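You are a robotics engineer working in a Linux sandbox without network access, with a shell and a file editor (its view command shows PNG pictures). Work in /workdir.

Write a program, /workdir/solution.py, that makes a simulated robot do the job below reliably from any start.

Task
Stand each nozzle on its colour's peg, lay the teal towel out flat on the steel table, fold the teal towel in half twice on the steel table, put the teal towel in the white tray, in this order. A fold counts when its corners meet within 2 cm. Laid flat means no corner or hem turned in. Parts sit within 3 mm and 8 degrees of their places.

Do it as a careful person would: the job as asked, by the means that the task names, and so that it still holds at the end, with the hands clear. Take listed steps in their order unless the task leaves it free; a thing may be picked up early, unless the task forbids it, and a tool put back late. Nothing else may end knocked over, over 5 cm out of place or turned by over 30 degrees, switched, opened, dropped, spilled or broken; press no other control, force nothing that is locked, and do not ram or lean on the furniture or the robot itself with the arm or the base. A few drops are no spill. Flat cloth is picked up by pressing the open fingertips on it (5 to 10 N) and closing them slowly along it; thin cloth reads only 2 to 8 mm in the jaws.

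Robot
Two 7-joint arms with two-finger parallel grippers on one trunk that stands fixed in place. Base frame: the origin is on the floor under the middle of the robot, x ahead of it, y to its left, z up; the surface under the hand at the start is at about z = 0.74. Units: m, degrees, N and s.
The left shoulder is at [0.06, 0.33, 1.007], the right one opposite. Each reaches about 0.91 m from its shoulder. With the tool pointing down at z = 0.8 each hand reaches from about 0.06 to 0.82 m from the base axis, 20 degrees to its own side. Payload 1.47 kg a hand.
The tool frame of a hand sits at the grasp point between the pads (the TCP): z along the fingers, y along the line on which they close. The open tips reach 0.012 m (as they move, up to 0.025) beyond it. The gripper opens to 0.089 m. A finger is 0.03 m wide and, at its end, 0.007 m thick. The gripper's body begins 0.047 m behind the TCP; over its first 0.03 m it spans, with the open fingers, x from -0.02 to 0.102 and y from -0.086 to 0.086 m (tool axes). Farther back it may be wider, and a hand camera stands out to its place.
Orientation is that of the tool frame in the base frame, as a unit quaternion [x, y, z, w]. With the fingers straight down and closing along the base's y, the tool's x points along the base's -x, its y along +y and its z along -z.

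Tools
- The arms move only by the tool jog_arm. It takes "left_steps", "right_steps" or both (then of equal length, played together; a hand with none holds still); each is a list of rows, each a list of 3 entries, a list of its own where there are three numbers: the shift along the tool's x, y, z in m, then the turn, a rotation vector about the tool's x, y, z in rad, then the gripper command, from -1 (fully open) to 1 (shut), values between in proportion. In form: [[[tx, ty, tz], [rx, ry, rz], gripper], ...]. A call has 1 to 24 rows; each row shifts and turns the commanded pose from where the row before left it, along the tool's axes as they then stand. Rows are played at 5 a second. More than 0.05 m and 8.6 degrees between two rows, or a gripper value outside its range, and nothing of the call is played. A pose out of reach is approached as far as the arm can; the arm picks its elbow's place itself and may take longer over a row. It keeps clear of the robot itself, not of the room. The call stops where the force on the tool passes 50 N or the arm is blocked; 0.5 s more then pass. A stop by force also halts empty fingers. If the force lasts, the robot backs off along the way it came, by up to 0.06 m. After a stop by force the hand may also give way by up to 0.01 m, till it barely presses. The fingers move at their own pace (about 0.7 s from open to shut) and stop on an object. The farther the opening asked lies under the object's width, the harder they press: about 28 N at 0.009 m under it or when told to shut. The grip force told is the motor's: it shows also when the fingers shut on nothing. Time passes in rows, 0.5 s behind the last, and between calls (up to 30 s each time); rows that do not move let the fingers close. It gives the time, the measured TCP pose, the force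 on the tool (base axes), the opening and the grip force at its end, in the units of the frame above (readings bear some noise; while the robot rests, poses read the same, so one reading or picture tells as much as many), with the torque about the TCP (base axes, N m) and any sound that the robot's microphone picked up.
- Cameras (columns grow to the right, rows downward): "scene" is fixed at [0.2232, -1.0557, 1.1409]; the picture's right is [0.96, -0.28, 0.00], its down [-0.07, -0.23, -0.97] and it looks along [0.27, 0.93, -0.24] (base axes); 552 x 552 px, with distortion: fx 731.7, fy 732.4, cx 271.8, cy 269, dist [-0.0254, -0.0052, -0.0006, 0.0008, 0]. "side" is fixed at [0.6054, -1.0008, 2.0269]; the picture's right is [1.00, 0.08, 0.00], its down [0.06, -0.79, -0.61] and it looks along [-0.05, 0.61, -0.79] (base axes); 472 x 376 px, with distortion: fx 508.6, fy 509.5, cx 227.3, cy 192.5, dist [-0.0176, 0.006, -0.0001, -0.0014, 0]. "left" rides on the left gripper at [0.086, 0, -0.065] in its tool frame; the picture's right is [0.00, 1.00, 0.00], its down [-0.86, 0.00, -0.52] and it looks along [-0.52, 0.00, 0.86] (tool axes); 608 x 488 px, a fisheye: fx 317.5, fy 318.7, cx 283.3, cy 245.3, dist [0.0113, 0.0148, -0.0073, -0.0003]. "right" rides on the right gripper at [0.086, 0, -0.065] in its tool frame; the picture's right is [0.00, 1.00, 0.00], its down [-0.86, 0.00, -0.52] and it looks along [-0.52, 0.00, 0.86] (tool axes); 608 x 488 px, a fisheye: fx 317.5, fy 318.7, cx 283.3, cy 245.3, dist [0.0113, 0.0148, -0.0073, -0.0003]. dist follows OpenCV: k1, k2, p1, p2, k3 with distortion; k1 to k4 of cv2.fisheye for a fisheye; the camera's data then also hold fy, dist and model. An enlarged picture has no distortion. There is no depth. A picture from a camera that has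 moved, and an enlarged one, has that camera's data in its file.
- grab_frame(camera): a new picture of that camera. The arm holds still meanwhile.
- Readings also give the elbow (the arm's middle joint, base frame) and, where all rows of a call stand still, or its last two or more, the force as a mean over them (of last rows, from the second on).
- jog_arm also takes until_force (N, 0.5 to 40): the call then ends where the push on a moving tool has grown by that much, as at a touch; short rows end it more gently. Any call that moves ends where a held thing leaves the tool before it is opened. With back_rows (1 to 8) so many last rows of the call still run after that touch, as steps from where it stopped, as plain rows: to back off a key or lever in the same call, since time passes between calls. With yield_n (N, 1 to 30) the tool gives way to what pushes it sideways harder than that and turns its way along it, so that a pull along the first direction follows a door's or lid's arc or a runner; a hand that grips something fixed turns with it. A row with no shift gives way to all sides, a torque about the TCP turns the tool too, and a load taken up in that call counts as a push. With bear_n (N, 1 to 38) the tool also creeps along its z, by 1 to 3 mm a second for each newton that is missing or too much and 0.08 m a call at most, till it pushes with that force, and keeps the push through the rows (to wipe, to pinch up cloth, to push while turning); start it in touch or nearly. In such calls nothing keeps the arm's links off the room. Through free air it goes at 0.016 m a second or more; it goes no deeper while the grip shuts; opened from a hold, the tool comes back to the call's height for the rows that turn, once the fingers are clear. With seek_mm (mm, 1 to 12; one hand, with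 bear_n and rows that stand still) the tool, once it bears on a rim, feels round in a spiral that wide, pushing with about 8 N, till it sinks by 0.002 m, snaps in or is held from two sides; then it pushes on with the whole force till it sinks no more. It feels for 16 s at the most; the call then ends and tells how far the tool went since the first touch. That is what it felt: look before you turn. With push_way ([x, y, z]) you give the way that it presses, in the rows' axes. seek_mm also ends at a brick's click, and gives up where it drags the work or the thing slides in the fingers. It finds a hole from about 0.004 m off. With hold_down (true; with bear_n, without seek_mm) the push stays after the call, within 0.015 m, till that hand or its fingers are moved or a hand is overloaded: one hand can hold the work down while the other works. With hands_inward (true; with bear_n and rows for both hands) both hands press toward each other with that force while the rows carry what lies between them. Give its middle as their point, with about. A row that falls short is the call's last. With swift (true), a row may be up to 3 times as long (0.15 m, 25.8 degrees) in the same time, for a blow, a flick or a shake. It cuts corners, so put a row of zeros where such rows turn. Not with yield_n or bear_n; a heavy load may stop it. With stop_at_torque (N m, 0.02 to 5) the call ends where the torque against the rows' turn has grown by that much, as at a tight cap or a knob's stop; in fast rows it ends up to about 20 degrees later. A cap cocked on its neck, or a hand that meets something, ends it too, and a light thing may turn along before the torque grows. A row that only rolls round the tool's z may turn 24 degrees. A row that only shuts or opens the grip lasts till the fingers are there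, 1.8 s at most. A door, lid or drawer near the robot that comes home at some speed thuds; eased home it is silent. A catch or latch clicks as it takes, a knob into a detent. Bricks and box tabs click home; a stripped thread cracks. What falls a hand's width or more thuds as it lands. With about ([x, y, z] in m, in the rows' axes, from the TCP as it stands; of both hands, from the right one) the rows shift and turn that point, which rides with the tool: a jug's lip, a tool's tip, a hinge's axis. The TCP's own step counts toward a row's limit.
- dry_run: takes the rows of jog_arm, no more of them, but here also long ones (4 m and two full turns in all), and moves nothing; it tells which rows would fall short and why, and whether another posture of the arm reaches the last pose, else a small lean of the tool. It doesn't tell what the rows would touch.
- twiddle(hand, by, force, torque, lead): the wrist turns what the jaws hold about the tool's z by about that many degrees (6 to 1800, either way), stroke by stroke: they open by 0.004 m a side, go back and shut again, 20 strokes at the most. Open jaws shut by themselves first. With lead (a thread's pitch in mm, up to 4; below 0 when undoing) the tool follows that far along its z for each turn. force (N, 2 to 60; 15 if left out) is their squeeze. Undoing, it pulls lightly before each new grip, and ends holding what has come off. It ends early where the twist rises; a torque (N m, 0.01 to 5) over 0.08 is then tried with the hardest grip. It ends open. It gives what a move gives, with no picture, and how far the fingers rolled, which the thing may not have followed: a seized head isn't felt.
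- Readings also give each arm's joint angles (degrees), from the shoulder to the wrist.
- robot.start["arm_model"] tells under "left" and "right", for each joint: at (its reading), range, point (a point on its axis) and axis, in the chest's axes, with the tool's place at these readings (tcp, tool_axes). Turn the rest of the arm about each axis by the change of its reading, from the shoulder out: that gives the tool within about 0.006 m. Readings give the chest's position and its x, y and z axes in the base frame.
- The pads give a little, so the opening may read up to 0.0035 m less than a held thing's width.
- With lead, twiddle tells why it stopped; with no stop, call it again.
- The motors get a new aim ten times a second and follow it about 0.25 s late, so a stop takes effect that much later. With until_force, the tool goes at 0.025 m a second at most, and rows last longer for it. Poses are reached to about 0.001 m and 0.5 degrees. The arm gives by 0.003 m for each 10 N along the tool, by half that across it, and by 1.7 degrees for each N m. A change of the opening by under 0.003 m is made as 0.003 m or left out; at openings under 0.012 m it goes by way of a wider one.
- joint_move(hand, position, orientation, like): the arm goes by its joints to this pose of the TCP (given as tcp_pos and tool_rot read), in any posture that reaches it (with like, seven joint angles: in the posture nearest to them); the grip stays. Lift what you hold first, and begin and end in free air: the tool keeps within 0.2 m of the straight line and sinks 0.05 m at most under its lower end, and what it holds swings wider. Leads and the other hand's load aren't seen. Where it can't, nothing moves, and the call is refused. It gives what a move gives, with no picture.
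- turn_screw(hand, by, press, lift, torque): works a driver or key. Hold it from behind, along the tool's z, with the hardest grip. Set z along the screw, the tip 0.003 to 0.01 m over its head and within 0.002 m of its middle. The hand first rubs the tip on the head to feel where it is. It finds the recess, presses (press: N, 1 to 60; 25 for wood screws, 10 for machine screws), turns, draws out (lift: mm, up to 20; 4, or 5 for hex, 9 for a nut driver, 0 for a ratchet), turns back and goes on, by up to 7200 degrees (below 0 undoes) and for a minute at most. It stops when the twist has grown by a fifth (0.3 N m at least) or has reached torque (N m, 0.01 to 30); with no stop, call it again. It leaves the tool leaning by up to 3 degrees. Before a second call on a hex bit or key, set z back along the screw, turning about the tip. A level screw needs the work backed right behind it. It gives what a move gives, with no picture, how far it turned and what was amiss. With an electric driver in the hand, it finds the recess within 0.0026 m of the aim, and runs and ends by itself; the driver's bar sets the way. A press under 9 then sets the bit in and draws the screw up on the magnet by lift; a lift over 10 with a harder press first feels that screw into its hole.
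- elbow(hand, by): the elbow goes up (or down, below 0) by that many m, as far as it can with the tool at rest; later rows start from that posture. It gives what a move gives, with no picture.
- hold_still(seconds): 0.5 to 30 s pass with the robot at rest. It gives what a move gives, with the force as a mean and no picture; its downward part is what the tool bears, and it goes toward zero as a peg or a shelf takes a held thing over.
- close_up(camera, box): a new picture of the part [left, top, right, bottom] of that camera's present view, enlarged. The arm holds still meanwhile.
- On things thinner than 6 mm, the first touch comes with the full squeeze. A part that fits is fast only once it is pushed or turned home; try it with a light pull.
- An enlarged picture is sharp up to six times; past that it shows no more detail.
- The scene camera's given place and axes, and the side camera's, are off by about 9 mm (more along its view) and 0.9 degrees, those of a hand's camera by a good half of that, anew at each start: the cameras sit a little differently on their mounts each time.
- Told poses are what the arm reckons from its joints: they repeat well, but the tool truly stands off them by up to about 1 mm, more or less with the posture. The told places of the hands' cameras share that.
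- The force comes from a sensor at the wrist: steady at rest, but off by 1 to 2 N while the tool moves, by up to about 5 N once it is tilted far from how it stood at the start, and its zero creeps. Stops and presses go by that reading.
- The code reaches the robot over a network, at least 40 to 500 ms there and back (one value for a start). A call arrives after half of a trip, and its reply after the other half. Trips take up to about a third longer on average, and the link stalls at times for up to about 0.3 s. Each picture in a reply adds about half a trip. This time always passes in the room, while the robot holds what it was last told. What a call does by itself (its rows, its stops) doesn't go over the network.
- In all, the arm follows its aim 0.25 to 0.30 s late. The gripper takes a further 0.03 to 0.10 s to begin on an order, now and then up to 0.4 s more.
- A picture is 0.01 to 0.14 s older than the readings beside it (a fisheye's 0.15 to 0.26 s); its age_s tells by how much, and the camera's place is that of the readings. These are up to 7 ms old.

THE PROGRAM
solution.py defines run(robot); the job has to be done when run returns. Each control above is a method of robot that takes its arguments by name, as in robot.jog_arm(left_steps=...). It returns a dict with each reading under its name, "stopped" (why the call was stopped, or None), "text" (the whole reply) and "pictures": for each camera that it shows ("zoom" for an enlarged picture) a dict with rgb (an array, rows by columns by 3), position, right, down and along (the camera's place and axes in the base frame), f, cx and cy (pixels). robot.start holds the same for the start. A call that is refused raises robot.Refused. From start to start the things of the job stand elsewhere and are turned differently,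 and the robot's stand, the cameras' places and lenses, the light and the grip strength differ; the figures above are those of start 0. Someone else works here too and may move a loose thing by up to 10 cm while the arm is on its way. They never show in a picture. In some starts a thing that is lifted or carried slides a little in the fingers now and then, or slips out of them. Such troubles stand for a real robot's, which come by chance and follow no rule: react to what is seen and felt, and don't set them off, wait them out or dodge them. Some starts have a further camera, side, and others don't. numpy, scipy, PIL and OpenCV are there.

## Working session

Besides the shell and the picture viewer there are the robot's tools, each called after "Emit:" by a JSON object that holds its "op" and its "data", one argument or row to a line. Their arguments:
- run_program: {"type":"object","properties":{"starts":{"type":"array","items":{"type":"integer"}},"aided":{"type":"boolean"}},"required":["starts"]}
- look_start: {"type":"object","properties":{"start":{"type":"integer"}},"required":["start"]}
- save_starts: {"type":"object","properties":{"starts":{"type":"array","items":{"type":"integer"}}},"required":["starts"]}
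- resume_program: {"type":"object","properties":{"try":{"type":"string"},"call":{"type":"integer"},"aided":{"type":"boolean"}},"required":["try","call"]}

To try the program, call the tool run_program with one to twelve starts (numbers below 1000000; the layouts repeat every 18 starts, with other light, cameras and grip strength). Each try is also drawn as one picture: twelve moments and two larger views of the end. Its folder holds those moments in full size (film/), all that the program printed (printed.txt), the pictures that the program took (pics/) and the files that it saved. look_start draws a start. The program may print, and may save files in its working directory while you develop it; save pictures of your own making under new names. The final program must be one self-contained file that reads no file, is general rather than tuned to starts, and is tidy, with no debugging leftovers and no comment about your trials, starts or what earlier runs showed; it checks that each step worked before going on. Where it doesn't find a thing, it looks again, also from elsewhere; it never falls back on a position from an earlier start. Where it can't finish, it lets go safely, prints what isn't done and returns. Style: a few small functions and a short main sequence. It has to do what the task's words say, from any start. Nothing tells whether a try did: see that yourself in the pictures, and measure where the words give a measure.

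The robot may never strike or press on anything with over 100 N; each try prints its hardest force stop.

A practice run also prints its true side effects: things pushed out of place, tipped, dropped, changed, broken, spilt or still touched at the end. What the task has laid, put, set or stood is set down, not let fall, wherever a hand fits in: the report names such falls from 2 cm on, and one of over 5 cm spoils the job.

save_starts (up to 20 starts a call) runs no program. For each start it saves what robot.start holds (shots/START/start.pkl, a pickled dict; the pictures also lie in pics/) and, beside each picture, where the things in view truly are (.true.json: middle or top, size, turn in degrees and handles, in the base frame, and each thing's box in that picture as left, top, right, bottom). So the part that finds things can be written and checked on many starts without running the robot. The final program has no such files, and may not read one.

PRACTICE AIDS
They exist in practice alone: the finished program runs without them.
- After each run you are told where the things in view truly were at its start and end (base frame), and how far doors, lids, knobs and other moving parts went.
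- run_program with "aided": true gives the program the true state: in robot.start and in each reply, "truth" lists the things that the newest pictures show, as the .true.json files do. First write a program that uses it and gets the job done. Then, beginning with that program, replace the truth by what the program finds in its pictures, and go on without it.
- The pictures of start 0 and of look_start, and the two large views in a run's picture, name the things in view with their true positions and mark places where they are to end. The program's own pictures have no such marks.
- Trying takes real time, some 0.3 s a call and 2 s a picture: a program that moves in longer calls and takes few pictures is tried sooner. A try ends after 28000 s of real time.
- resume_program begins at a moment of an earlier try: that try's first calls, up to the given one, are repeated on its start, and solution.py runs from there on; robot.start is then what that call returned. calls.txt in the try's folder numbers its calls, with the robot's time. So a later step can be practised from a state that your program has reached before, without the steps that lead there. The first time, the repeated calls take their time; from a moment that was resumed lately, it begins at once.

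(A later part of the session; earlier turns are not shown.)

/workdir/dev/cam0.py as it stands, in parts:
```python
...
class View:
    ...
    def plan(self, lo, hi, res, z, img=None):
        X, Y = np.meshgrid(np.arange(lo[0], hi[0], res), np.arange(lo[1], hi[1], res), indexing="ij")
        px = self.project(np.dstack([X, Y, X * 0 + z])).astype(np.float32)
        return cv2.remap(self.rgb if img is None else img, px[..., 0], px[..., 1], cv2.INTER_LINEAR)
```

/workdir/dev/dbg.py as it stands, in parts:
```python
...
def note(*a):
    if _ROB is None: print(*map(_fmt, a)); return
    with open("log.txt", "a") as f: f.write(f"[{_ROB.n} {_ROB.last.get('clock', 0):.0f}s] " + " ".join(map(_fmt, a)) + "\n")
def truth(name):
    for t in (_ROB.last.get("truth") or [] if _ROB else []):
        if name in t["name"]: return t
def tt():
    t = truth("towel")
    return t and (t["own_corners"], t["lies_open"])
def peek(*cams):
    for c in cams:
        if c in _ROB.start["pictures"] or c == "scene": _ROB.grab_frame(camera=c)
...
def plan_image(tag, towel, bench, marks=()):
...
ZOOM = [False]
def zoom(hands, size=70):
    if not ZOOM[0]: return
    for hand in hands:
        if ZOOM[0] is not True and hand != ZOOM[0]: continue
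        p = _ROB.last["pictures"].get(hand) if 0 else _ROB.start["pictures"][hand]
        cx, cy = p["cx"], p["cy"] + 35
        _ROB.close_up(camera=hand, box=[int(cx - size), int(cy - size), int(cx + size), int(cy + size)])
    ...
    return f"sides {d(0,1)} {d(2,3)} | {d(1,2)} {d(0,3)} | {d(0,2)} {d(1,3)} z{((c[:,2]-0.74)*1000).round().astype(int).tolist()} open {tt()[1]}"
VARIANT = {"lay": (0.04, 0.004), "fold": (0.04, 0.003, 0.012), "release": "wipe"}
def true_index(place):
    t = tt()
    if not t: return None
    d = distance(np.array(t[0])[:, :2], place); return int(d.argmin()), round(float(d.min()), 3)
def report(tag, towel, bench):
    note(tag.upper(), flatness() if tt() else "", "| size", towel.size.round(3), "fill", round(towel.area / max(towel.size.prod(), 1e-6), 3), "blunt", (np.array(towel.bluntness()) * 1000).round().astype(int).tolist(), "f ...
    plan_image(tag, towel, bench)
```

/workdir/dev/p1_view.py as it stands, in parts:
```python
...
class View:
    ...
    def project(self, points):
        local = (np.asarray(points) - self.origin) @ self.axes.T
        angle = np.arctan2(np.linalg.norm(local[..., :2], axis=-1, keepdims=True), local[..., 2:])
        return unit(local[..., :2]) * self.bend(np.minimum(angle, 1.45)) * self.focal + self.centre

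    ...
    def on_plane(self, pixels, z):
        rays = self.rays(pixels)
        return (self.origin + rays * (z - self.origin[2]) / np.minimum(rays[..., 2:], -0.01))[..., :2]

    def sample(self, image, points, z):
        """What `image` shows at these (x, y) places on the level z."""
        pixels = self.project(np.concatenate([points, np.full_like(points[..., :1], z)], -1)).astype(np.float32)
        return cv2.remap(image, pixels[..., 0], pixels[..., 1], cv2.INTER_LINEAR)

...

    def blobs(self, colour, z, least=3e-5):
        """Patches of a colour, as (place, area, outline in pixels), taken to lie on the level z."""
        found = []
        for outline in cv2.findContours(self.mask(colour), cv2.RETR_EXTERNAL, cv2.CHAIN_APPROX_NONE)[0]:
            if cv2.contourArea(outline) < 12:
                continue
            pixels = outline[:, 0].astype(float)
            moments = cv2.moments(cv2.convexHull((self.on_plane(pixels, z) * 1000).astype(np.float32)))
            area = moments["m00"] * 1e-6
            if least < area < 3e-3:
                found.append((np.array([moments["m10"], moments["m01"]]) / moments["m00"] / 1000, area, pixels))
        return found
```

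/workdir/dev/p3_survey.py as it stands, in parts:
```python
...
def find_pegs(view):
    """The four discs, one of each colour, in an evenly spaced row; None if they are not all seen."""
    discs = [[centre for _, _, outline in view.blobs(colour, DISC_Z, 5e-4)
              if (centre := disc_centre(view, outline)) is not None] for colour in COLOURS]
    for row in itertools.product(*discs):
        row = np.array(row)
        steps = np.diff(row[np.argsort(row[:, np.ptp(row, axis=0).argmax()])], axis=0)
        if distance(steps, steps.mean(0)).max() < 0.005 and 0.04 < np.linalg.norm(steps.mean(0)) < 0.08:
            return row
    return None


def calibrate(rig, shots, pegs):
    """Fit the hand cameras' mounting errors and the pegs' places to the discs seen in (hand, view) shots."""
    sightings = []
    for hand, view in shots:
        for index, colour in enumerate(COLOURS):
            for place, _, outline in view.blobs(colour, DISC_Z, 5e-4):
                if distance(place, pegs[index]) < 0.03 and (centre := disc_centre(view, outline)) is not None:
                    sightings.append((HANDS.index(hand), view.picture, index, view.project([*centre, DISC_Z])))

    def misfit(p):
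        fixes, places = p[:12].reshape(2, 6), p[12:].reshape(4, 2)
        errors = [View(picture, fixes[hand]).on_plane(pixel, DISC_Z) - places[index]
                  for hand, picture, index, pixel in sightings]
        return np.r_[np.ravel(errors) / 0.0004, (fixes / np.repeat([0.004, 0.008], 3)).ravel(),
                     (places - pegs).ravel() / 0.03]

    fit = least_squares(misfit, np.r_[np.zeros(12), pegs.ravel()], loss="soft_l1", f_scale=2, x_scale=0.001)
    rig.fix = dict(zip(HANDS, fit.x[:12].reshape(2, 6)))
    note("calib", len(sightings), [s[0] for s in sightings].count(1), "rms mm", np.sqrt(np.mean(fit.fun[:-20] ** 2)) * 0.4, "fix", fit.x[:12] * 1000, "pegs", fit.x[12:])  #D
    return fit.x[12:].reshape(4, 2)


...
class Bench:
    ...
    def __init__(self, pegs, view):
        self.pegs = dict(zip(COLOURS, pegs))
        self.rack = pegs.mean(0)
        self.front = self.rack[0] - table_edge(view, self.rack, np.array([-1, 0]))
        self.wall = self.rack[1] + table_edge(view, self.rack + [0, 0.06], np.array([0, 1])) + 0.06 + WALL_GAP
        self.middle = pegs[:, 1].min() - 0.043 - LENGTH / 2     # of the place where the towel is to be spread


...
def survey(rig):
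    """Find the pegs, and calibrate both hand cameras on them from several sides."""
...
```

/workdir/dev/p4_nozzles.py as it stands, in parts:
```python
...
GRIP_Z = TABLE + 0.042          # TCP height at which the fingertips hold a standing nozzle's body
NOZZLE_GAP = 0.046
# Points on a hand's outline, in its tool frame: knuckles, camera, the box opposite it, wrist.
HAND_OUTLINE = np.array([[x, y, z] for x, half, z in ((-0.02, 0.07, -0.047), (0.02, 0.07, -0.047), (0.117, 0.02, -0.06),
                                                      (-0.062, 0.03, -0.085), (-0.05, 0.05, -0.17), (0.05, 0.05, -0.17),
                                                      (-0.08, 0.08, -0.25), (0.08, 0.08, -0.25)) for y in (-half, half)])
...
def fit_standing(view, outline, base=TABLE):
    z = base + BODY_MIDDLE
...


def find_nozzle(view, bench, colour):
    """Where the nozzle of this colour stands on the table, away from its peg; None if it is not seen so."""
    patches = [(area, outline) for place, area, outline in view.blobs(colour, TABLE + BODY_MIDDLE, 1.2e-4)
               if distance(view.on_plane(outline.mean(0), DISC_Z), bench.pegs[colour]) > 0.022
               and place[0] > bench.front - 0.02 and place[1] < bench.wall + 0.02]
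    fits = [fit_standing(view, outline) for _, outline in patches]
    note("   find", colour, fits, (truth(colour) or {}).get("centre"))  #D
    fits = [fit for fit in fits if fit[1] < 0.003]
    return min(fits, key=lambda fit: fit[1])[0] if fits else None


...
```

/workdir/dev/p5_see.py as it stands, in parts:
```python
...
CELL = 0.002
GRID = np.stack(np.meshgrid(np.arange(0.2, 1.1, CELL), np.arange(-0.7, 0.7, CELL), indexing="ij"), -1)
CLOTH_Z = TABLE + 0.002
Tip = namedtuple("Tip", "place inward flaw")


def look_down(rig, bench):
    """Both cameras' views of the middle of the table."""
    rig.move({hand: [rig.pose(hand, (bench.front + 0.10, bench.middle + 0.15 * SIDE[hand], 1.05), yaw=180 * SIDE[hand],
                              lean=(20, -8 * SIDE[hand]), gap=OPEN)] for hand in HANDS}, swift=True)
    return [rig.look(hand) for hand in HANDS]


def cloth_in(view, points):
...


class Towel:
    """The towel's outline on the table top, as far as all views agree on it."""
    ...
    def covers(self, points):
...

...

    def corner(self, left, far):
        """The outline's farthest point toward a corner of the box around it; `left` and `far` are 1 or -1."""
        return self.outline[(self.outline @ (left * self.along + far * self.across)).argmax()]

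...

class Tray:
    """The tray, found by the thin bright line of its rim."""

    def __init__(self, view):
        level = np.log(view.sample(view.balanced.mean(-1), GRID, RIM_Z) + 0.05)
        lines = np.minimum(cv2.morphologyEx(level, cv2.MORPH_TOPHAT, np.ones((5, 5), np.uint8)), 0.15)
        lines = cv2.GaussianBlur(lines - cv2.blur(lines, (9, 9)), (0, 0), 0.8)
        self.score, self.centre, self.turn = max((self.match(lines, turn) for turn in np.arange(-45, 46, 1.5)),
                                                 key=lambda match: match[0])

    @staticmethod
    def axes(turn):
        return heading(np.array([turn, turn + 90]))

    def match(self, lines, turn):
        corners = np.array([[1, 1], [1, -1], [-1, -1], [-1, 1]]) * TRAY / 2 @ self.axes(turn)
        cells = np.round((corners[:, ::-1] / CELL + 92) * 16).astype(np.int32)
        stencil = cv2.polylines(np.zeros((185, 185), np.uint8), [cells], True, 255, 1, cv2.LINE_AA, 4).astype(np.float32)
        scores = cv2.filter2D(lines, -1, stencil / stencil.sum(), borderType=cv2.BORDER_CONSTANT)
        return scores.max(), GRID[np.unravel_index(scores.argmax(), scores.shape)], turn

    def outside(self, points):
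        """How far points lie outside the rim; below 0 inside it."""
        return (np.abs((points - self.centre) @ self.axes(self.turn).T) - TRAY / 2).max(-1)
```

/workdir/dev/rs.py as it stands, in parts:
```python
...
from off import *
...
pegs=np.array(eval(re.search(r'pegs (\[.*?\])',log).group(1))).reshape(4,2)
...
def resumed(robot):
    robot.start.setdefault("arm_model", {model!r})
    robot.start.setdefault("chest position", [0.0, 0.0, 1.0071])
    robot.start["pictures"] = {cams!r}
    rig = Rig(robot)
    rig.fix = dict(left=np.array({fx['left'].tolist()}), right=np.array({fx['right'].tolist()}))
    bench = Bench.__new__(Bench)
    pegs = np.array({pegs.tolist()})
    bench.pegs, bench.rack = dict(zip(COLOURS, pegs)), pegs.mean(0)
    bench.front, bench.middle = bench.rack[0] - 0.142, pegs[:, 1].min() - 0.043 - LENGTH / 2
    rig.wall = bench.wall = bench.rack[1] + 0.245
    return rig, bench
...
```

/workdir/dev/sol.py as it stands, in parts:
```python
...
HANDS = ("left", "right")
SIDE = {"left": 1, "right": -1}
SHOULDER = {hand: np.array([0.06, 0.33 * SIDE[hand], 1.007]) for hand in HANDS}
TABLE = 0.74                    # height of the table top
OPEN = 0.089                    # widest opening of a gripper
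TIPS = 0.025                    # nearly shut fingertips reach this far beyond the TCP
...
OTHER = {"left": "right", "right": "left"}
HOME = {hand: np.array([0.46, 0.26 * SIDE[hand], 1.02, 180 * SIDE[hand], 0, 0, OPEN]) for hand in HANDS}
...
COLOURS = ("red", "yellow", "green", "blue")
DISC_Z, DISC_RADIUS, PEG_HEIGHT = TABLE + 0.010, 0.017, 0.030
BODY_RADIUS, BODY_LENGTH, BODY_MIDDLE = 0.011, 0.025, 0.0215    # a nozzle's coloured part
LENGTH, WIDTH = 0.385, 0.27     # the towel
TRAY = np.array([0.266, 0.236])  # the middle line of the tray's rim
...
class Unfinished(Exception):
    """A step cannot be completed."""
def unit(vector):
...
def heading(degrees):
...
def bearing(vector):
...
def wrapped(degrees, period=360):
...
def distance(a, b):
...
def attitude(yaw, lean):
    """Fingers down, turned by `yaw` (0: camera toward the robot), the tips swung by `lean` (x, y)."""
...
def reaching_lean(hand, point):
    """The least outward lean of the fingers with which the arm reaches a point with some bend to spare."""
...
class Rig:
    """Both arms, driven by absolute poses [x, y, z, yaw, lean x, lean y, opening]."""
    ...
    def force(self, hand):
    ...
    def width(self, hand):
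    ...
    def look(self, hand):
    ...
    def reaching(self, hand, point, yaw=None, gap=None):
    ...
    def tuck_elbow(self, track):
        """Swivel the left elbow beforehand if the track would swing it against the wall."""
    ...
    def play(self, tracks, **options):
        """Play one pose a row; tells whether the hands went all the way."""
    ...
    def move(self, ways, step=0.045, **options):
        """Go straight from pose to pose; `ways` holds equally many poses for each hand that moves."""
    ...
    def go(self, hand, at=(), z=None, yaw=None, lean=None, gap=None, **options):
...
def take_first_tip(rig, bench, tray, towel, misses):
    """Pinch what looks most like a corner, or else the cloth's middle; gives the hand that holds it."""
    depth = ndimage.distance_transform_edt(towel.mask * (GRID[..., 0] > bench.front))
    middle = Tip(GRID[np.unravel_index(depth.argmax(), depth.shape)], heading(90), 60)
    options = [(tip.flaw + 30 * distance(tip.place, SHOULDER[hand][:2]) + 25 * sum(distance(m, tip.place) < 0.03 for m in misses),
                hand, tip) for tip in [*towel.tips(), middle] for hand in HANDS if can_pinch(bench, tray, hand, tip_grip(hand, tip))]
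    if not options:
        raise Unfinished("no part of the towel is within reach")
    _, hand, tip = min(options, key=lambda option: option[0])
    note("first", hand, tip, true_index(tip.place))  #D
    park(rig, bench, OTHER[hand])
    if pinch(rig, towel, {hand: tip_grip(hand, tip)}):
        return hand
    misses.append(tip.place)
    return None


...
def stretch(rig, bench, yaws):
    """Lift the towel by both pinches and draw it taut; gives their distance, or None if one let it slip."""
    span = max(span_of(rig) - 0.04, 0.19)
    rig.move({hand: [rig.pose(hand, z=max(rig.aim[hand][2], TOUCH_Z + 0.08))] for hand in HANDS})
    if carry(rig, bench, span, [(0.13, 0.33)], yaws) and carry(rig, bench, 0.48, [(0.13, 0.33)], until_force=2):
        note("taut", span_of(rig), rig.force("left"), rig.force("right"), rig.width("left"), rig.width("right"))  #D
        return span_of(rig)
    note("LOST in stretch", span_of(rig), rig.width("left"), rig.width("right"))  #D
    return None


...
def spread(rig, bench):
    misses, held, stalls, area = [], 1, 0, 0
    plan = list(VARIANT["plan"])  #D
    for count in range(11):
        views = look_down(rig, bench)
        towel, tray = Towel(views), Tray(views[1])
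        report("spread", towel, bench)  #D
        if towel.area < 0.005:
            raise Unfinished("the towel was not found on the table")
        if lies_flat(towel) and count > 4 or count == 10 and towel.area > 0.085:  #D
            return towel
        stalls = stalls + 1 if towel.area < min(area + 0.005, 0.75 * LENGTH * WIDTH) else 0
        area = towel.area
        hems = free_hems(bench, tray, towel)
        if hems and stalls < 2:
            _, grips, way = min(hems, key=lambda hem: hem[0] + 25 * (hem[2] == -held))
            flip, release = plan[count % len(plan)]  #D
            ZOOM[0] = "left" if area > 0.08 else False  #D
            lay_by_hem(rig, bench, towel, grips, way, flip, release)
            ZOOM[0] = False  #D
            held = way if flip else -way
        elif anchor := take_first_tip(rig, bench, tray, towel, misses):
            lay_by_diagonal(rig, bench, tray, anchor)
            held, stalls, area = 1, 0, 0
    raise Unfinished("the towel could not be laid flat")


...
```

```bash
cd /workdir/dev; python3 - <<'EOF'
s=open('p5_see.py').read()
s=s.replace('''Tip = namedtuple("Tip", "place inward flaw")
''','''Tip = namedtuple("Tip", "place inward flaw")
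Hem = namedtuple("Hem", "left right inward flaw")
''')
a=s.index('    def corner(self, left, far):'); b=s.index('class Tray:')
s=s[:a]+'''    def edge(self, point, inward):
        """Where the cloth begins on the way through a point near its outline."""
        line = point + np.arange(-0.012, 0.06, 0.001)[:, None] * inward
        return line[self.covers(line).argmax()]

    def boxed(self, left, far):
        """A point of the box around the outline; `left` and `far` run from -1 to 1."""
        return self.centre + self.size / 2 * (left, far) @ [self.along, self.across]

    def bluntness(self, fars=(1, -1)):
        """By how much the outline falls short of the corners of its box."""
        return [distance(self.outline, self.boxed(left, far)).min() for left in (1, -1) for far in fars]

    def is_open(self):
        return self.area > 0.8 * LENGTH * WIDTH

    def hem_from(self, tip, way):
        """The long hem that leaves a corner to its left (`way` 1) or right (-1), if one lies free there."""
        offsets = self.outline - tip.place
        turns = wrapped(bearing(offsets) - bearing(tip.inward) - 45 * way)
        near = (np.abs(turns) < 20) & (np.abs(np.linalg.norm(offsets, axis=1) - 0.07) < 0.04)
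        if tip.flaw > 35 or near.sum() < 20:
            return None
        along, outward = heading(bearing(tip.inward) + 45 * way + np.median(turns[near]) + np.array([0, 90 * way]))
        close = offsets[np.abs(offsets @ outward) < 0.04]
        along, outward = heading(bearing(close[(close @ (along + 0.8 * outward)).argmax()]) + np.array([0, 90 * way]))
        length = (close @ along).max()
        ends = sorted([tip.place, tip.place + length * along], key=lambda end: -end[1])
        inside, outside = (self.covers(np.linspace(*ends, 20)[2:-2] + off * outward).mean() for off in (-0.02, 0.02))
        if 0.31 < length < LENGTH + 0.02 and inside > 0.9 and outside < 0.7:
            return Hem(*ends, -outward, tip.flaw + 200 * abs(length - LENGTH) + 20 * outside)
        return None

    def long_hems(self):
        if self.is_open():
            return [Hem(self.boxed(1, far), self.boxed(-1, far), -far * self.across, 1000 * max(self.bluntness([far])))
                    for far in (1, -1)]
        return [hem for tip in self.tips() for way in (1, -1) if (hem := self.hem_from(tip, way))]


'''+s[b:]
s=s.replace('''        self.score, self.centre, self.turn = max((self.match(lines, turn) for turn in np.arange(-45, 46, 1.5)),
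                                                 key=lambda match: match[0])
''','''        score, self.centre, self.turn = max((self.match(lines, turn) for turn in np.arange(-45, 46, 1.5)),
                                            key=lambda match: match[0])
        self.found = score > 0.022
        self.score = score  #D
''')
open('p5_see.py','w').write(s)

s=open('p3_survey.py').read()
s=s.replace('''        self.middle = pegs[:, 1].min() - 0.043 - LENGTH / 2     # of the place where the towel is to be spread
''','''        self.middle = pegs[:, 1].min() - 0.06 - LENGTH / 2      # of the place where the towel is to be spread
        self.tray_moved = np.zeros(2)                           # by the robot: along y, and its turn
''')
open('p3_survey.py','w').write(s)
s=open('rs.py').read()
s=s.replace("pegs[:, 1].min() - 0.043 - LENGTH / 2","pegs[:, 1].min() - 0.06 - LENGTH / 2\n    bench.tray_moved = np.array({sys.argv[2] if len(sys.argv)>2 else '[0., 0]'})")
open('rs.py','w').write(s)

s=open('p1_view.py').read()
s=s.replace('''    def blobs(self, colour, z, least=3e-5):
        """Patches of a colour, as (place, area, outline in pixels), taken to lie on the level z."""
        found = []
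        for outline in cv2.findContours(self.mask(colour), cv2.RETR_EXTERNAL, cv2.CHAIN_APPROX_NONE)[0]:
''','''    def blobs(self, colour, z, least, without=()):
        """Patches of a colour as (place on the level z, outline in pixels), leaving out some convex solids."""
        found, mask = [], self.mask(colour)
        for solid in without:
            cv2.fillConvexPoly(mask, cv2.convexHull(self.project(solid).round().astype(np.int32)), 0)
        for outline in cv2.findContours(mask, cv2.RETR_EXTERNAL, cv2.CHAIN_APPROX_NONE)[0]:
''').replace('''            area = moments["m00"] * 1e-6
            if least < area < 3e-3:
                found.append((np.array([moments["m10"], moments["m01"]]) / moments["m00"] / 1000, area, pixels))
''','''            if least < moments["m00"] * 1e-6 < 3e-3:
                found.append((np.array([moments["m10"], moments["m01"]]) / moments["m00"] / 1000, pixels))
''')
open('p1_view.py','w').write(s)
s=open('p3_survey.py').read()
s=s.replace('for _, _, outline in view.blobs','for _, outline in view.blobs').replace('for place, _, outline in view.blobs','for place, outline in view.blobs')
open('p3_survey.py','w').write(s)

s=open('p4_nozzles.py').read()
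a=s.index('def find_nozzle(')
s=s[:a].replace('''NOZZLE_GAP = 0.046
''','''NOZZLE_GAP = 0.046
Sighting = namedtuple("Sighting", "place misfit outline")       # the misfit is that of a standing nozzle
''')+'''def rod(place, radius, low, high):
    return [(*(place + radius * way), z) for way in heading(np.arange(0, 360, 15)) for z in (low, high)]


def find_nozzle(view, bench, colour):
    """The nozzle of this colour where it is loose on the table; None if it is not seen there."""
    peg = bench.pegs[colour]
    without = rod(peg, DISC_RADIUS + 0.003, DISC_Z - 0.003, DISC_Z), rod(peg, 0.007, DISC_Z, DISC_Z + PEG_HEIGHT + 0.002)
    seen = [Sighting(*fit_standing(view, outline), outline)
            for place, outline in view.blobs(colour, TABLE + BODY_MIDDLE, 1.2e-4, without)
            if bench.front - 0.02 < place[0] < bench.front + 0.55 and bench.middle - 0.3 < place[1] < bench.wall + 0.01]
    note("   find", colour, [s[:2] for s in seen], (truth(colour) or {}).get("centre"))  #D
    return min((one for one in seen if one.misfit < 0.004), key=lambda one: one.misfit, default=None)


def peg_is_bare(view, bench, colour):
    disc = bench.pegs[colour] + np.arange(0.002, 0.015, 0.002)[:, None, None] * heading(np.arange(0, 360, 10))
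    note("   bare", colour, view.sample(view.mask(colour), disc, DISC_Z).mean())  #D
    return view.sample(view.mask(colour), disc, DISC_Z).mean() > 0.87


def plan_grasp(bench, place, others, yaws=range(60, 271, 15), tilts=(0, 8, 16, -8, -16)):
    """The hand's (room, yaw, lean) that keeps the fingers off the neighbours and the hand off the wall."""
    plans = []
    obstacles = [(other, 0.014) for other in others] + [(peg, 0.011) for peg in bench.pegs.values()]
    for yaw, tilt in itertools.product(yaws, tilts):
        lean = tilt * heading(yaw)
        room = bench.wall - place[1] - attitude(yaw, lean).apply(HAND_OUTLINE)[:, 1].max()
        for other, radius in obstacles:
            offset = np.abs(heading(np.array([yaw, yaw + 90])) @ (other - place)) - [0.015, NOZZLE_GAP / 2 + 0.014]
            room = min(room, np.linalg.norm(np.maximum(offset, 0)) + min(offset.max(), 0) - radius)
        plans.append((min(room, 0.015) - 1e-5 * abs(yaw - 180) - 2e-4 * abs(tilt), yaw, lean))
    return max(plans, key=lambda plan: plan[0])


def has_nozzle(rig):
    return rig.aim["left"][6] < 0.015 and 0.02 < rig.width("left") < 0.031


def shut_on_nozzle(rig):
    rig.move({"left": [rig.pose("left", gap=gap) for gap in (0.032, 0.012)]})
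    note("  grip", rig.aim["left"], rig.width("left"), rig.force("left"))  #D
    return has_nozzle(rig)


def lift_nozzle(rig, place, z):
    """From the pose above it: go down around a nozzle, grip it and lift it over its neighbours."""
    rig.go("left", (*place, z + 0.035))
    return (rig.go("left", z=z, until_force=6) and shut_on_nozzle(rig)
            and rig.go("left", z=z + 0.058, step=0.03) and has_nozzle(rig))


def release_nozzle(rig):
    rig.go("left", gap=max(0.034, min(rig.aim["left"][6], NOZZLE_GAP)))
    rig.go("left", z=GRIP_Z + 0.07)


def stand_up(rig, bench, place, axis, others):
    """Take a fallen nozzle to a clear spot, grip it anew with the hand leaning, and swing it upright."""
    room, yaw, lean = plan_grasp(bench, place, others, [yaw for yaw in axis % 180 + np.array([0, 180]) if 20 < yaw < 310], [0])
    lying_z = TABLE + TIPS + 0.003
    place = place - 0.007 * heading(yaw)                 # far enough off its middle to tell the foot by its width
    rig.go("left", (*place, GRIP_Z + 0.06), yaw=yaw, lean=lean, gap=NOZZLE_GAP, swift=True)
    note("  stand up", place, axis, room)  #D
    if room < -0.006 or not lift_nozzle(rig, place, lying_z):
        return
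    tilts = (56, -32) if rig.width("left") > 0.025 else (-32, 56)
    x, y = min(bench.rack[0] + np.array([-0.09, 0.09]), key=lambda x: abs(x - 0.52)), bench.wall - 0.215

    def leaning(tilt, height, gap):
        cos, sin = heading(tilt)
        return rig.pose("left", (x, y + 0.002 - TIPS * sin, TABLE + height + TIPS * cos), yaw=270, lean=(0, tilt), gap=gap)

    if not (rig.go("left", (x, y + 0.007), yaw=270) and has_nozzle(rig)):
        return
    rig.tuck_elbow([leaning(tilt, 0.03, 0) for way in ((0, tilts[0]), tilts) for tilt in np.linspace(*way, 8)])
    rig.go("left", z=lying_z + 0.01)
    rig.go("left", z=lying_z - 0.002, until_force=3)
    rig.go("left", gap=0.036)
    rig.move({"left": [leaning(tilt, 0.002 + 0.015 * abs(heading(tilt)[1]), 0.036) for tilt in np.linspace(0, tilts[0], 8)[1:]]})
    peek("scene")  #D
    if shut_on_nozzle(rig):
        rig.move({"left": [leaning(tilt, 0.034, 0.012) for tilt in np.linspace(*tilts, 7)]})
        rig.move({"left": [leaning(tilts[1], 0.014, 0.012)]}, until_force=3)
        peek("scene")  #D
    rig.go("left", gap=0.04)


def pick_nozzle(rig, bench, colour, place, others):
    """Look again from just above, since it may have been moved or knocked over meanwhile, then grip and lift it."""
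    for _ in range(4):
        _, yaw, lean = plan_grasp(bench, place, others)
        rig.go("left", (*place, GRIP_Z + 0.06), yaw=yaw, lean=lean, gap=NOZZLE_GAP, swift=True)
        seen = find_nozzle(rig.look("left"), bench, colour)
        if seen is None:
            return False
        moved, place = distance(seen.place, place), seen.place
        if moved < 0.008:
            break
    else:
        return False
    if seen.misfit > 0.0009:
        rig.go("left", (*(place - [0, 0.086]), GRIP_Z + 0.07), yaw=270, lean=(0, 0), swift=True)      # the camera over it
        view = rig.look("left")
        if (seen := find_nozzle(view, bench, colour)) is None:
            return False
        centre, size, turn = cv2.minAreaRect((view.on_plane(seen.outline, TABLE + 0.017) * 1000).astype(np.float32))
        centre, place = np.array(centre) / 1000, seen.place
        note("  above", centre, size, turn, truth(colour))  #D
        if view.sample(view.mask(colour), centre + 0.002 * heading(np.arange(0, 360, 45))[None], TABLE + 0.017).all():
            stand_up(rig, bench, centre, turn + 90 * (size[0] < size[1]), others)
            return False
        _, yaw, lean = plan_grasp(bench, place, others)
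        rig.go("left", (*place, GRIP_Z + 0.06), yaw=yaw, lean=lean, swift=True)
    return lift_nozzle(rig, place, GRIP_Z)


def seat_nozzle(rig, peg):
    """Slide the held nozzle down its peg; one that will not go on is put back where it stood."""
    seated, start = GRIP_Z + DISC_Z - TABLE, rig.aim["left"][:2]
    if not (rig.go("left", peg) and has_nozzle(rig)):
        return False
    rig.go("left", z=seated + PEG_HEIGHT + 0.008)
    rig.go("left", z=seated - 0.005, until_force=5)
    if has_nozzle(rig) and rig.place("left")[2] > seated + 0.004:
        note("  caught", rig.place("left")[2] - seated)  #D
        rig.play({"left": [rig.pose("left")]}, bear_n=8, seek_mm=7)
    note("  seat", rig.place("left"), rig.place("left")[2] - seated, rig.force("left"), rig.width("left"))  #D
    if has_nozzle(rig) and rig.place("left")[2] > seated + 0.02:
        rig.move({"left": [rig.pose("left", z=GRIP_Z + 0.065), rig.pose("left", start, GRIP_Z + 0.065)]})
        rig.go("left", z=GRIP_Z - 0.005, until_force=3)
        return False
    return has_nozzle(rig)


def look_at_rack(rig, bench, shift=(0, 0)):
    rig.go("left", (*(bench.rack + shift - [0.06, 0]), 0.98), yaw=180, lean=(12, 0), gap=OPEN, swift=True)
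    return rig.look("left")


def find_loose(rig, bench, view, colours):
    """Where these nozzles are; if none of them shows in the view, the table is searched from elsewhere."""
    for shift in (None, (0.12, -0.03), (0.08, -0.22), (-0.04, -0.12), (0.03, 0.05)):
        view = look_at_rack(rig, bench, shift) if shift else view
        if loose := {colour: seen.place for colour in colours if (seen := find_nozzle(view, bench, colour))}:
            break
    return loose


def place_nozzles(rig, bench):
    """Seat the nozzles, those with the most room first; gives the colours of the ones that are not seated."""
    seated, tries = set(), dict.fromkeys(COLOURS, 0)
    while True:
        view = look_at_rack(rig, bench)
        bare = {colour for colour in COLOURS if peg_is_bare(view, bench, colour)}
        seated -= bare
        loose = len(seated) < len(COLOURS) and find_loose(rig, bench, view, set(COLOURS) - seated)
        if not loose or min(tries[colour] for colour in loose) >= 7:
            return sorted(bare.union(loose or ()))
        others = {colour: [place for name, place in loose.items() if name != colour] for colour in loose}
        colour = max(loose, key=lambda name: (-tries[name], plan_grasp(bench, loose[name], others[name])[0]))
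        tries[colour] += 1
        if pick_nozzle(rig, bench, colour, loose[colour], others[colour]) and seat_nozzle(rig, bench.pegs[colour]):
            seated.add(colour)
        release_nozzle(rig)


'''
open('p4_nozzles.py','w').write(s)
EOF
cat > p6_cloth.py <<'EOF'
# ---------------------------------------------------------------- handling cloth

TOUCH_Z = TABLE + TIPS          # TCP height at which the fingertips meet the table
PINCH_GAP = 0.04
# `closing` and `camera` are the bearings of the jaws' line and, roughly, of the side that the camera is to be on.
# In a scoop the finger ahead along `closing` stays still, and the other sweeps the cloth's edge up against it.
Grip = namedtuple("Grip", "place closing camera scoop", defaults=(0, False))


def grip_pose(rig, hand, grip, z, gap=PINCH_GAP):
    """The pose for a grip, leaning only about the jaws' line so that both fingertips stay level."""
    need = reaching_lean(hand, (*grip.place, TOUCH_Z))
    closing = grip.closing
    if need.any():
        closing = bearing(need) + 90 + np.clip(wrapped(closing - bearing(need) - 90, 180), -55, 55)
    yaws = SIDE[hand] * ((SIDE[hand] * (closing + 90) - 25) % 180 + np.array([25, 205]))
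    yaw = max((yaw for yaw in yaws if abs(yaw) < 305), key=lambda yaw: -heading(yaw) @ heading(grip.camera))
    lean = heading(yaw) * (need @ need) / (need @ heading(yaw)) if need.any() else need
    lean = lean + 6 * grip.scoop * heading(grip.closing)
    return rig.pose(hand, grip.place - TIPS * np.sin(np.radians(lean)), z, yaw, lean, gap)


def can_pinch(bench, tray, hand, grip):
    """Whether the hand reaches the place, with its fingertips on the table and clear of the rack and the tray's rim."""
    prints = grip.place + np.array(list(itertools.product((-0.027, 0.027), (-0.015, 0.015)))) @ Tray.axes(grip.closing)
    outside = tray.outside(prints)
    return (prints[:, 0].min() > bench.front - 0.01 and np.linalg.norm(reaching_lean(hand, (*grip.place, TOUCH_Z))) < 22
            and (not tray.found or outside.min() > 0.005 or outside.max() < -0.005)
            and min(distance(prints, peg).min() for peg in bench.pegs.values()) > 0.037)


def holds(rig, hand):
    return rig.aim[hand][6] == 0 and rig.width(hand) > 0.0007


def still_there(rig, hand, towel, place):
    patch = place + np.stack(np.meshgrid(*[np.arange(-0.04, 0.041, CELL)] * 2), -1)
    changed = np.mean(cloth_in(rig.look(hand), patch) != towel.covers(patch))
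    note("  changed", hand, changed)  #D
    return changed < 0.25


def pinch(rig, towel, grips):
    """Press the open fingertips on the cloth, close them along it and lift a little; tells whether all hold."""
    above = {hand: grip_pose(rig, hand, grip, TOUCH_Z + 0.09) for hand, grip in grips.items()}
    rig.move({hand: [pose] for hand, pose in above.items()}, swift=True)
    if not all(distance(rig.place(hand), above[hand][:3]) < 0.006 and still_there(rig, hand, towel, grip.place)
               for hand, grip in grips.items()):
        return False
    rig.move({hand: [rig.pose(hand, z=TOUCH_Z + 0.03)] for hand in grips})
    for hand in grips:
        rig.go(hand, z=TOUCH_Z - 0.005, until_force=4)
    rig.move({hand: [rig.pose(hand, z=rig.aim[hand][2] - 0.0045)] for hand in grips})
    note("  press", [(rig.aim[hand].round(3), rig.force(hand)[2]) for hand in grips])  #D
    if all(rig.place(hand)[2] < TOUCH_Z + 0.016 for hand in grips):
        rig.move({hand: [rig.pose(hand, rig.aim[hand][:2] + grip.scoop * (PINCH_GAP - gap) / 2 * heading(grip.closing), gap=gap)
                         for gap in (0.03, 0.02, 0.01, 0)] for hand, grip in grips.items()})
        rig.move({hand: [rig.pose(hand, z=rig.aim[hand][2] + 0.02)] for hand in grips}, step=0.01)
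        note("  lifted", [rig.width(hand) for hand in grips])  #D
        zoom(grips)  #D
        if all(holds(rig, hand) for hand in grips):
            return True
    let_go(rig, grips)
    return False


def let_go(rig, hands, gap=0.035):
    rig.move({hand: [rig.pose(hand, gap=gap)] for hand in hands})
    rig.move({hand: [rig.pose(hand, z=max(rig.aim[hand][2] + 0.03, TOUCH_Z + 0.09))] for hand in hands})


def park(rig, bench, hand):
    rig.move({hand: [rig.pose(hand, (0.38, bench.middle + 0.37 * SIDE[hand], 1.08), yaw=180 * SIDE[hand], lean=(0, 0))]},
             swift=True)


def span_of(rig):
    return distance(rig.place("left"), rig.place("right"))


def carry(rig, span, y, stations, yaws=None, **options):
    """Move both hands abreast, `span` apart about y, through (x, height) stations; tells whether both still hold."""
    rig.move({hand: [rig.reaching(hand, (x, y + SIDE[hand] * span / 2, TOUCH_Z + height), yaw=yaws and yaws[hand])
                     for x, height in stations] for hand in HANDS}, **options)
    return all(holds(rig, hand) for hand in HANDS)


def trail(rig, bench, hand, yaw=None):
    """Hang the towel from one pinch and draw it across the table, so that its farthest corner trails behind."""
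    side = SIDE[hand]
    rig.move({OTHER[hand]: [rig.pose(OTHER[hand], z=max(rig.aim[OTHER[hand]][2], 0.9), gap=OPEN)]})
    park(rig, bench, OTHER[hand])
    rig.move({hand: [rig.pose(hand, z=min(rig.aim[hand][2] + 0.15, TOUCH_Z + 0.43)),
                     *(rig.reaching(hand, (bench.front + x, bench.middle + y * side, TOUCH_Z + height), yaw=yaw)
                       for x, y, height in ((0.15, -0.13, 0.43), (0.17, -0.01, 0.37), (0.19, 0.19, 0.18)))]})


def put_down(rig, bench, hand):
    """End a trail: lower the pinch to the table and let go of it."""
    rig.move({hand: [rig.reaching(hand, (bench.front + 0.28, bench.middle + 0.17 * SIDE[hand], TOUCH_Z + 0.02))]})
    let_go(rig, [hand])
    park(rig, bench, hand)


def set_down(rig, bench):
    """Bring whatever cloth is still held down onto the middle of the table, and let go of it."""
    hands = [hand for hand in HANDS if holds(rig, hand)]
    if len(hands) == 2:
        carry(rig, min(span_of(rig), 0.3), bench.middle, [(bench.front + 0.2, 0.01)])
    elif hands:
        trail(rig, bench, hands[0])
        put_down(rig, bench, hands[0])
    let_go(rig, HANDS)


# ---------------------------------------------------------------- the tray

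def look_at_tray(rig, bench):
    for x, y in ((0.11, -0.27), (0.16, -0.17), (0.05, -0.33)):
        rig.go("right", (bench.front + x, bench.middle + y, 1.04), yaw=-180, lean=(20, 0), gap=OPEN, swift=True)
        view = rig.look("right")
        tray = Tray(view)
        note("tray", tray.score, tray.centre, tray.turn, truth("tray"))  #D
        if tray.found:
            return tray, view
    raise Unfinished("the tray was not found")


def slide_tray(rig, bench, tray, shift, turn):
    """Take the tray by the middle of its left rim, slide it along y and turn it."""
    start, end = (tray.centre + [0, y] + TRAY[1] / 2 * heading(tray.turn + angle + 90) for y, angle in ((0, 0), (shift, turn)))
    z = TOUCH_Z + 0.01
    rig.move({"right": [grip_pose(rig, "right", Grip(start, tray.turn + 90), z + 0.07, 0.026)]}, swift=True)
    rig.go("right", z=z + 0.022)
    if rig.go("right", z=z, until_force=5) and rig.go("right", gap=0) and holds(rig, "right"):
        rig.go("right", end, yaw=rig.aim["right"][3] + turn, until_force=8)
        bench.tray_moved += np.array([shift, turn]) * min(1, distance(start, rig.place("right")[:2]) / distance(start, end))
    note("  rim", rig.width("right"), rig.force("right"), bench.tray_moved)  #D
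    let_go(rig, ["right"], 0.026)


def tray_overlap(bench, tray):
    """How far the tray reaches into the place where the towel is to be spread."""
    return tray.centre[1] + TRAY / 2 @ np.abs(Tray.axes(tray.turn)[:, 1]) - (bench.middle - LENGTH / 2 - 0.04)


def make_room(rig, bench):
    for _ in range(4):
        tray, _ = look_at_tray(rig, bench)
        if tray_overlap(bench, tray) < 0.015:
            return
        park(rig, bench, "left")
        slide_tray(rig, bench, tray, min(bench.middle - LENGTH / 2 - 0.04 - TRAY[1] / 2 - tray.centre[1], -0.002), -tray.turn)


def put_tray_back(rig, bench, towel):
    """Undo the robot's own moves of the tray, as far as the towel leaves room."""
    for _ in range(3):
        tray, _ = look_at_tray(rig, bench)
        shift = min(-bench.tray_moved[0], tray.outside(towel.outline).min() - 0.045)
        if shift < 0.012:
            return
        slide_tray(rig, bench, tray, shift, -bench.tray_moved[1])


EOF
cat > p7_spread.py <<'EOF'
# ---------------------------------------------------------------- spreading the towel
# Pinches crease the cloth. They are set so that each crease runs into the cloth: one across a corner would turn it in.

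LAYING = ((0, 0.26), (0.3, 0.22), (0.9, 0.035), (1, 0.005))     # (share of the way, height)


def tip_grip(tip):
    return Grip(tip.place + 0.032 * tip.inward, bearing(tip.inward) + 90, bearing(-tip.inward))


def pinch_tip(rig, towel, hand, tip):
    """Pinch a corner; gives the yaw at which the cloth leaves the jaws toward the other hand, or None."""
    if not pinch(rig, towel, {hand: tip_grip(tip)}):
        return None
    return SIDE[hand] * (270 if heading(rig.aim[hand][3]) @ tip.inward > 0 else 90)


def first_tip(bench, tray, towel, tried):
    """What looks most like a corner, or else the cloth's middle, and the hand to take it."""
    depth = ndimage.distance_transform_edt(towel.mask * (GRID[..., 0] > bench.front))
    middle = Tip(GRID[np.unravel_index(depth.argmax(), depth.shape)] - [0.032, 0], heading(0), 60)
    options = [(tip.flaw + 30 * distance(tip.place, SHOULDER[hand][:2]) + 25 * sum(distance(p, tip.place) < 0.03 for p in tried),
                hand, tip) for tip in [*towel.tips(), middle] for hand in HANDS if can_pinch(bench, tray, hand, tip_grip(tip))]
    if not options:
        raise Unfinished("no part of the towel is within reach")
    return min(options, key=lambda option: option[0])[1:]


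def take_trailing_tip(rig, bench, tray, hand):
    """Pinch the corner that trails behind the other hand; gives the yaw as pinch_tip does, or None."""
    for _ in range(3):
        rig.go(hand, (bench.front + 0.05, bench.middle + 0.12 * SIDE[hand], 1.02), yaw=180 * SIDE[hand], lean=(20, 0),
               gap=OPEN, swift=True)
        towel = Towel([rig.look(hand)])
        tips = [tip for tip in towel.tips() if can_pinch(bench, tray, hand, tip_grip(tip))
                and SIDE[hand] * (tip.place[1] - bench.middle) > -0.13]
        tip = max(tips, key=lambda tip: SIDE[hand] * tip.place[1] - 0.0007 * tip.flaw, default=None)
        plan_image("next", towel, bench, [tip.place] if tip else [])  #D
        note("next", hand, tip, tip and true_index(tip.place))  #D
        if tip is None or not holds(rig, OTHER[hand]) or distance(tip_grip(tip).place, rig.place(OTHER[hand])[:2]) < 0.19:
            return None
        if yaw := pinch_tip(rig, towel, hand, tip):
            return yaw
    return None


def stretch(rig, bench, y, yaws):
    """Lift the towel by both pinches and draw it taut; gives their distance, or None if one let it slip."""
    span, station = max(span_of(rig) - 0.04, 0.21), [(bench.front + 0.15, 0.33)]
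    rig.move({hand: [rig.pose(hand, z=max(rig.aim[hand][2], TOUCH_Z + 0.08))] for hand in HANDS})
    if carry(rig, span, y, station, yaws) and carry(rig, 0.47, y, station, until_force=2):
        note("taut", span_of(rig), rig.force("left"), rig.force("right"), rig.width("left"), rig.width("right"))  #D
        return span_of(rig)
    note("LOST in stretch", span_of(rig), rig.width("left"), rig.width("right"))  #D
    return None


def lay(rig, bench, span, y, way):
    """Draw the hanging towel down onto the table, away from the robot (`way` 1) or toward it (-1)."""
    near, far = bench.front + 0.055, min(bench.front + 0.35, 0.80)
    start, end = (near - 0.05, far) if way > 0 else (far + 0.05, near)
    stations = [(start + share * (end - start), height) for share, height in LAYING]
    return carry(rig, span, y, stations[:1]) and carry(rig, span, y, stations[1:], step=0.03)


def lay_by_diagonal(rig, bench, tray, towel, tried):
    """Take a corner and the one that trails behind it; laid down by these two, the towel shows a long hem."""
    first, tip = first_tip(bench, tray, towel, tried)
    note("first", first, tip, true_index(tip.place))  #D
    tried.append(tip.place)
    park(rig, bench, OTHER[first])
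    yaws = {first: pinch_tip(rig, towel, first, tip)}
    if not yaws[first]:
        return
    trail(rig, bench, first, yaws[first])
    yaws[OTHER[first]] = holds(rig, first) and take_trailing_tip(rig, bench, tray, OTHER[first])
    if not yaws[OTHER[first]]:
        park(rig, bench, OTHER[first])
        return put_down(rig, bench, first)
    span = stretch(rig, bench, bench.middle + 0.04, yaws)
    if not (span and lay(rig, bench, span - 0.025, bench.middle + 0.04, 1)):
        return set_down(rig, bench)
    let_go(rig, HANDS)


def hem_grips(bench, tray, towel, hem):
    """A pleat near each end of a long hem, as near as the hands can get; None if they cannot take it."""
    along, grips = unit(hem.left - hem.right), {}
    for hand, end in zip(HANDS, (hem.left, hem.right)):
        options = (Grip(towel.edge(end - SIDE[hand] * inset * along, hem.inward) + 0.02 * hem.inward, bearing(along))
                   for inset in (0.05, 0.07, 0.09))
        if VARIANT.get("corner"): options = [tip_grip(Tip(end, unit(hem.inward - SIDE[hand] * along), 0))]  #D
        grips[hand] = next((grip for grip in options if can_pinch(bench, tray, hand, grip)), None)
    return grips if all(grips.values()) and abs(bearing(along) - 90) < 50 else None


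def lay_by_hem(rig, bench, towel, grips, way):
    """Lift the towel by a long hem, lay it down with the other hem trailing and stroke the pleats out."""
    note("hem", way, [true_index(g.place) for g in grips.values()])  #D
    if not pinch(rig, towel, grips):
        return
    yaws = {hand: 180 * SIDE[hand] for hand in HANDS}
    if VARIANT.get("corner"): yaws = {hand: rig.aim[hand][3] for hand in HANDS}  #D
    span = stretch(rig, bench, bench.middle, yaws)
    if not (span and lay(rig, bench, span - 0.018, bench.middle, way)):
        return set_down(rig, bench)
    zoom(HANDS)  #D
    if VARIANT.get("corner") or VARIANT.get("plain"): return let_go(rig, HANDS)  #D
    rig.move({hand: [rig.pose(hand, rig.aim[hand][:2] + [0, SIDE[hand] * (0.005 + 0.6 * gap)], TOUCH_Z - 0.002, gap=gap)
                     for gap in (0, 0.014, 0.027, PINCH_GAP)] for hand in HANDS})
    zoom(HANDS)  #D
    let_go(rig, HANDS, PINCH_GAP)


def lies_flat(bench, tray, towel, slack):
    """Whether the towel shows its whole size and four corners, on the bare table."""
    return (np.abs(towel.size - [LENGTH, WIDTH]).max() < 0.6 * slack and max(towel.bluntness()) < slack
            and towel.area > 0.94 * towel.size.prod() and towel.along[1] > 0.8 and towel.outline[:, 0].min() > bench.front
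            and min(distance(towel.outline, peg).min() for peg in bench.pegs.values()) > 0.024
            and (not tray.found or tray.outside(towel.outline).min() > 0))


def find_towel(rig, bench):
    """The towel and the tray as both hands see them; where they see no cloth, they look from elsewhere."""
    for shift in ((0, 0), (0.12, 0), (0, 0.1), (0, -0.12)):
        views = look_down(rig, bench, shift)
        towel = Towel(views)
        if towel.area > 0.005:
            return towel, Tray(views[1])
    raise Unfinished("the towel was not found on the table")


def spread(rig, bench, held=0):
    """Lay the towel flat; `held` is its side (1 far, -1 near) that is known to be a fold rather than a hem."""
    tried, by_hem = [], 0
    for _ in range(16):
        towel, tray = find_towel(rig, bench)
        report("spread", towel, bench)  #D
        if lies_flat(bench, tray, towel, min(0.016 + 0.003 * by_hem, 0.028)):
            return towel
        if tray.found and tray_overlap(bench, tray) > 0.03 and tray.outside(towel.outline).min() > 0.01:
            make_room(rig, bench)
            continue
        options = [(hem.flaw + 10 * (side == held), grips, side) for hem in towel.long_hems()
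                   if ((side := -np.sign(hem.inward[0])) != held or towel.is_open())
                   and (grips := hem_grips(bench, tray, towel, hem))]
        if options and (by_hem < 3 or towel.is_open()):
            _, grips, held = min(options, key=lambda option: option[0])
            lay_by_hem(rig, bench, towel, grips, held)
            by_hem += 1
        else:
            lay_by_diagonal(rig, bench, tray, towel, tried)
            held, by_hem = 1, 0
    raise Unfinished("the towel could not be laid flat")


EOF
cat > p8_fold.py <<'EOF'
# ---------------------------------------------------------------- folding
# A fold is made by lifting the towel at its middle, so that both halves hang, and drawing it down onto the table.

def ridge_track(rig, hand, start, way, yaw, stations):
    """Poses that draw a pinched ridge along `way`, through (travel, height, lean of the hand ahead) stations."""
    points = [(*(start + travel * way), TOUCH_Z + height) for travel, height, _ in stations]
    return [rig.pose(hand, point, yaw=yaw, lean=reaching_lean(hand, point) - tilt * way)
            for point, (_, _, tilt) in zip(points, stations)]


def fold_along(rig, bench, starts, way, yaw, stations):
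    """Lift the pinched ridge, take it to {hand: start}, draw it down there and let go of it."""
    tracks = {hand: ridge_track(rig, hand, start, way, yaw * SIDE[hand], stations) for hand, start in starts.items()}
    rig.move({hand: [rig.pose(hand, z=track[0][2]), track[0]] for hand, track in tracks.items()}, step=0.03)
    if all(holds(rig, hand) for hand in starts):
        rig.move({hand: track[1:] for hand, track in tracks.items()}, step=0.02)
    if not all(holds(rig, hand) for hand in starts):
        return set_down(rig, bench)
    rig.move({hand: [rig.pose(hand, gap=0.017)] for hand in starts})
    rig.move({hand: [rig.pose(hand, rig.aim[hand][:2] + 0.022 * way, TOUCH_Z + height) for height in (0.04, 0.09)]
              for hand in starts}, step=0.025)


def fold_lengthwise(rig, bench, tray, towel):
    """Bring the long hems together, with the fold toward the robot."""
    grips = {}
    for hand, side in SIDE.items():
        middle = np.mean([towel.edge(towel.boxed(0.75 * side, far), -far * towel.across) for far in (1, -1)], 0)
        end = towel.edge(middle + 0.125 * side * towel.size[0] * towel.along, -side * towel.along)
        options = (Grip(end - inset * side * towel.along, bearing(towel.across), 90 * side) for inset in (0.022, 0.04, 0.06))
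        grips[hand] = next((grip for grip in options if can_pinch(bench, tray, hand, grip)), None)
    if all(grips.values()) and pinch(rig, towel, grips):
        x, half = max(0.53, bench.front + 0.06) + 0.185, span_of(rig) / 2
        fold_along(rig, bench, {hand: np.array([x, bench.middle + side * half]) for hand, side in SIDE.items()}, heading(180), 270,
                   [(0, 0.135, 0), (0.01, 0.12, 5), (0.09, 0.085, 14), (0.17, 0.03, 18), (0.185, 0.014, 20)])


def fold_across(rig, bench, tray, towel):
    """Bring the strip's ends together, with the fold toward the tray."""
    middle = np.mean([towel.edge(towel.boxed(side, 0.5), -side * towel.along) for side in (1, -1)], 0)
    place = middle - (towel.size[1] / 4 - VARIANT["offset"]) * towel.across      # toward the open side: the inner layer stays in
    park(rig, bench, "left")
    if pinch(rig, towel, {"right": Grip(place, bearing(towel.along))}):
        fold_along(rig, bench, {"right": np.array([bench.front + 0.18, bench.middle + 0.185])}, heading(-90), 180,
                   [(0, 0.18, 0), (0.09, 0.15, 5), (0.18, 0.11, 15), (0.26, 0.04, 30), (0.29, 0.014, 35)])


def measures(towel, length, width, slack):
    return np.abs(towel.size - [length, width]).max() < slack and towel.area > 0.88 * towel.size.prod()


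def fold_twice(rig, bench, towel):
    """Fold the flat towel, checking its outline after each fold; gives the packet, or None if a fold went wrong."""
    tray = Tray(towel.views[1])
    for fold, before, after in ((fold_lengthwise, (LENGTH, WIDTH), (LENGTH, WIDTH / 2)),
                                (fold_across, (LENGTH, WIDTH / 2), (LENGTH / 2, WIDTH / 2))):
        for _ in range(3):
            fold(rig, bench, tray, towel)
            towel, tray = find_towel(rig, bench)
            report("fold1" if fold is fold_lengthwise else "fold2", towel, bench)  #D
            if not measures(towel, *before, 0.02):
                break
        if not measures(towel, *after, VARIANT["slack"]):
            return None
    return towel


def draw_into_tray(rig, bench, tray, towel):
    """Scoop up the packet's fold and draw the packet low over the rim, so that its layers stay stacked."""
    grip = Grip(towel.edge(towel.boxed(-1, 0), towel.along) + 0.012 * towel.along, bearing(towel.along), scoop=True)
    if not (can_pinch(bench, tray, "right", grip) and pinch(rig, towel, {"right": grip})):
        return
    way, end = heading(tray.turn - 90), min(towel.size[0] / 2, 0.103) - 0.018
    begin = min((grip.place - tray.centre) @ way + 0.02, end)
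    rig.go("right", z=TOUCH_Z + 0.05, step=0.02)
    stations = [(max(begin, -0.08), 0.06, 10), (max(begin, end - 0.03), 0.045, 15), (end, 0.018, 15)]
    for pose in ridge_track(rig, "right", tray.centre, way, tray.turn - 180, stations):
        if holds(rig, "right"):
            rig.move({"right": [pose]}, step=0.017)
    let_go(rig, ["right"], 0.018)


def put_in_tray(rig, bench, towel):
    park(rig, bench, "left")
    put_tray_back(rig, bench, towel)
    for attempt in range(5):
        tray, view = look_at_tray(rig, bench)
        if attempt:
            towel = Towel([view])
            report("end", towel, bench)  #D
        if tray.outside(towel.outline).max() < 0.004 + 0.002 * attempt:
            return towel
        if tray.outside(towel.centre) > 0:
            towel, _ = find_towel(rig, bench)
            park(rig, bench, "left")
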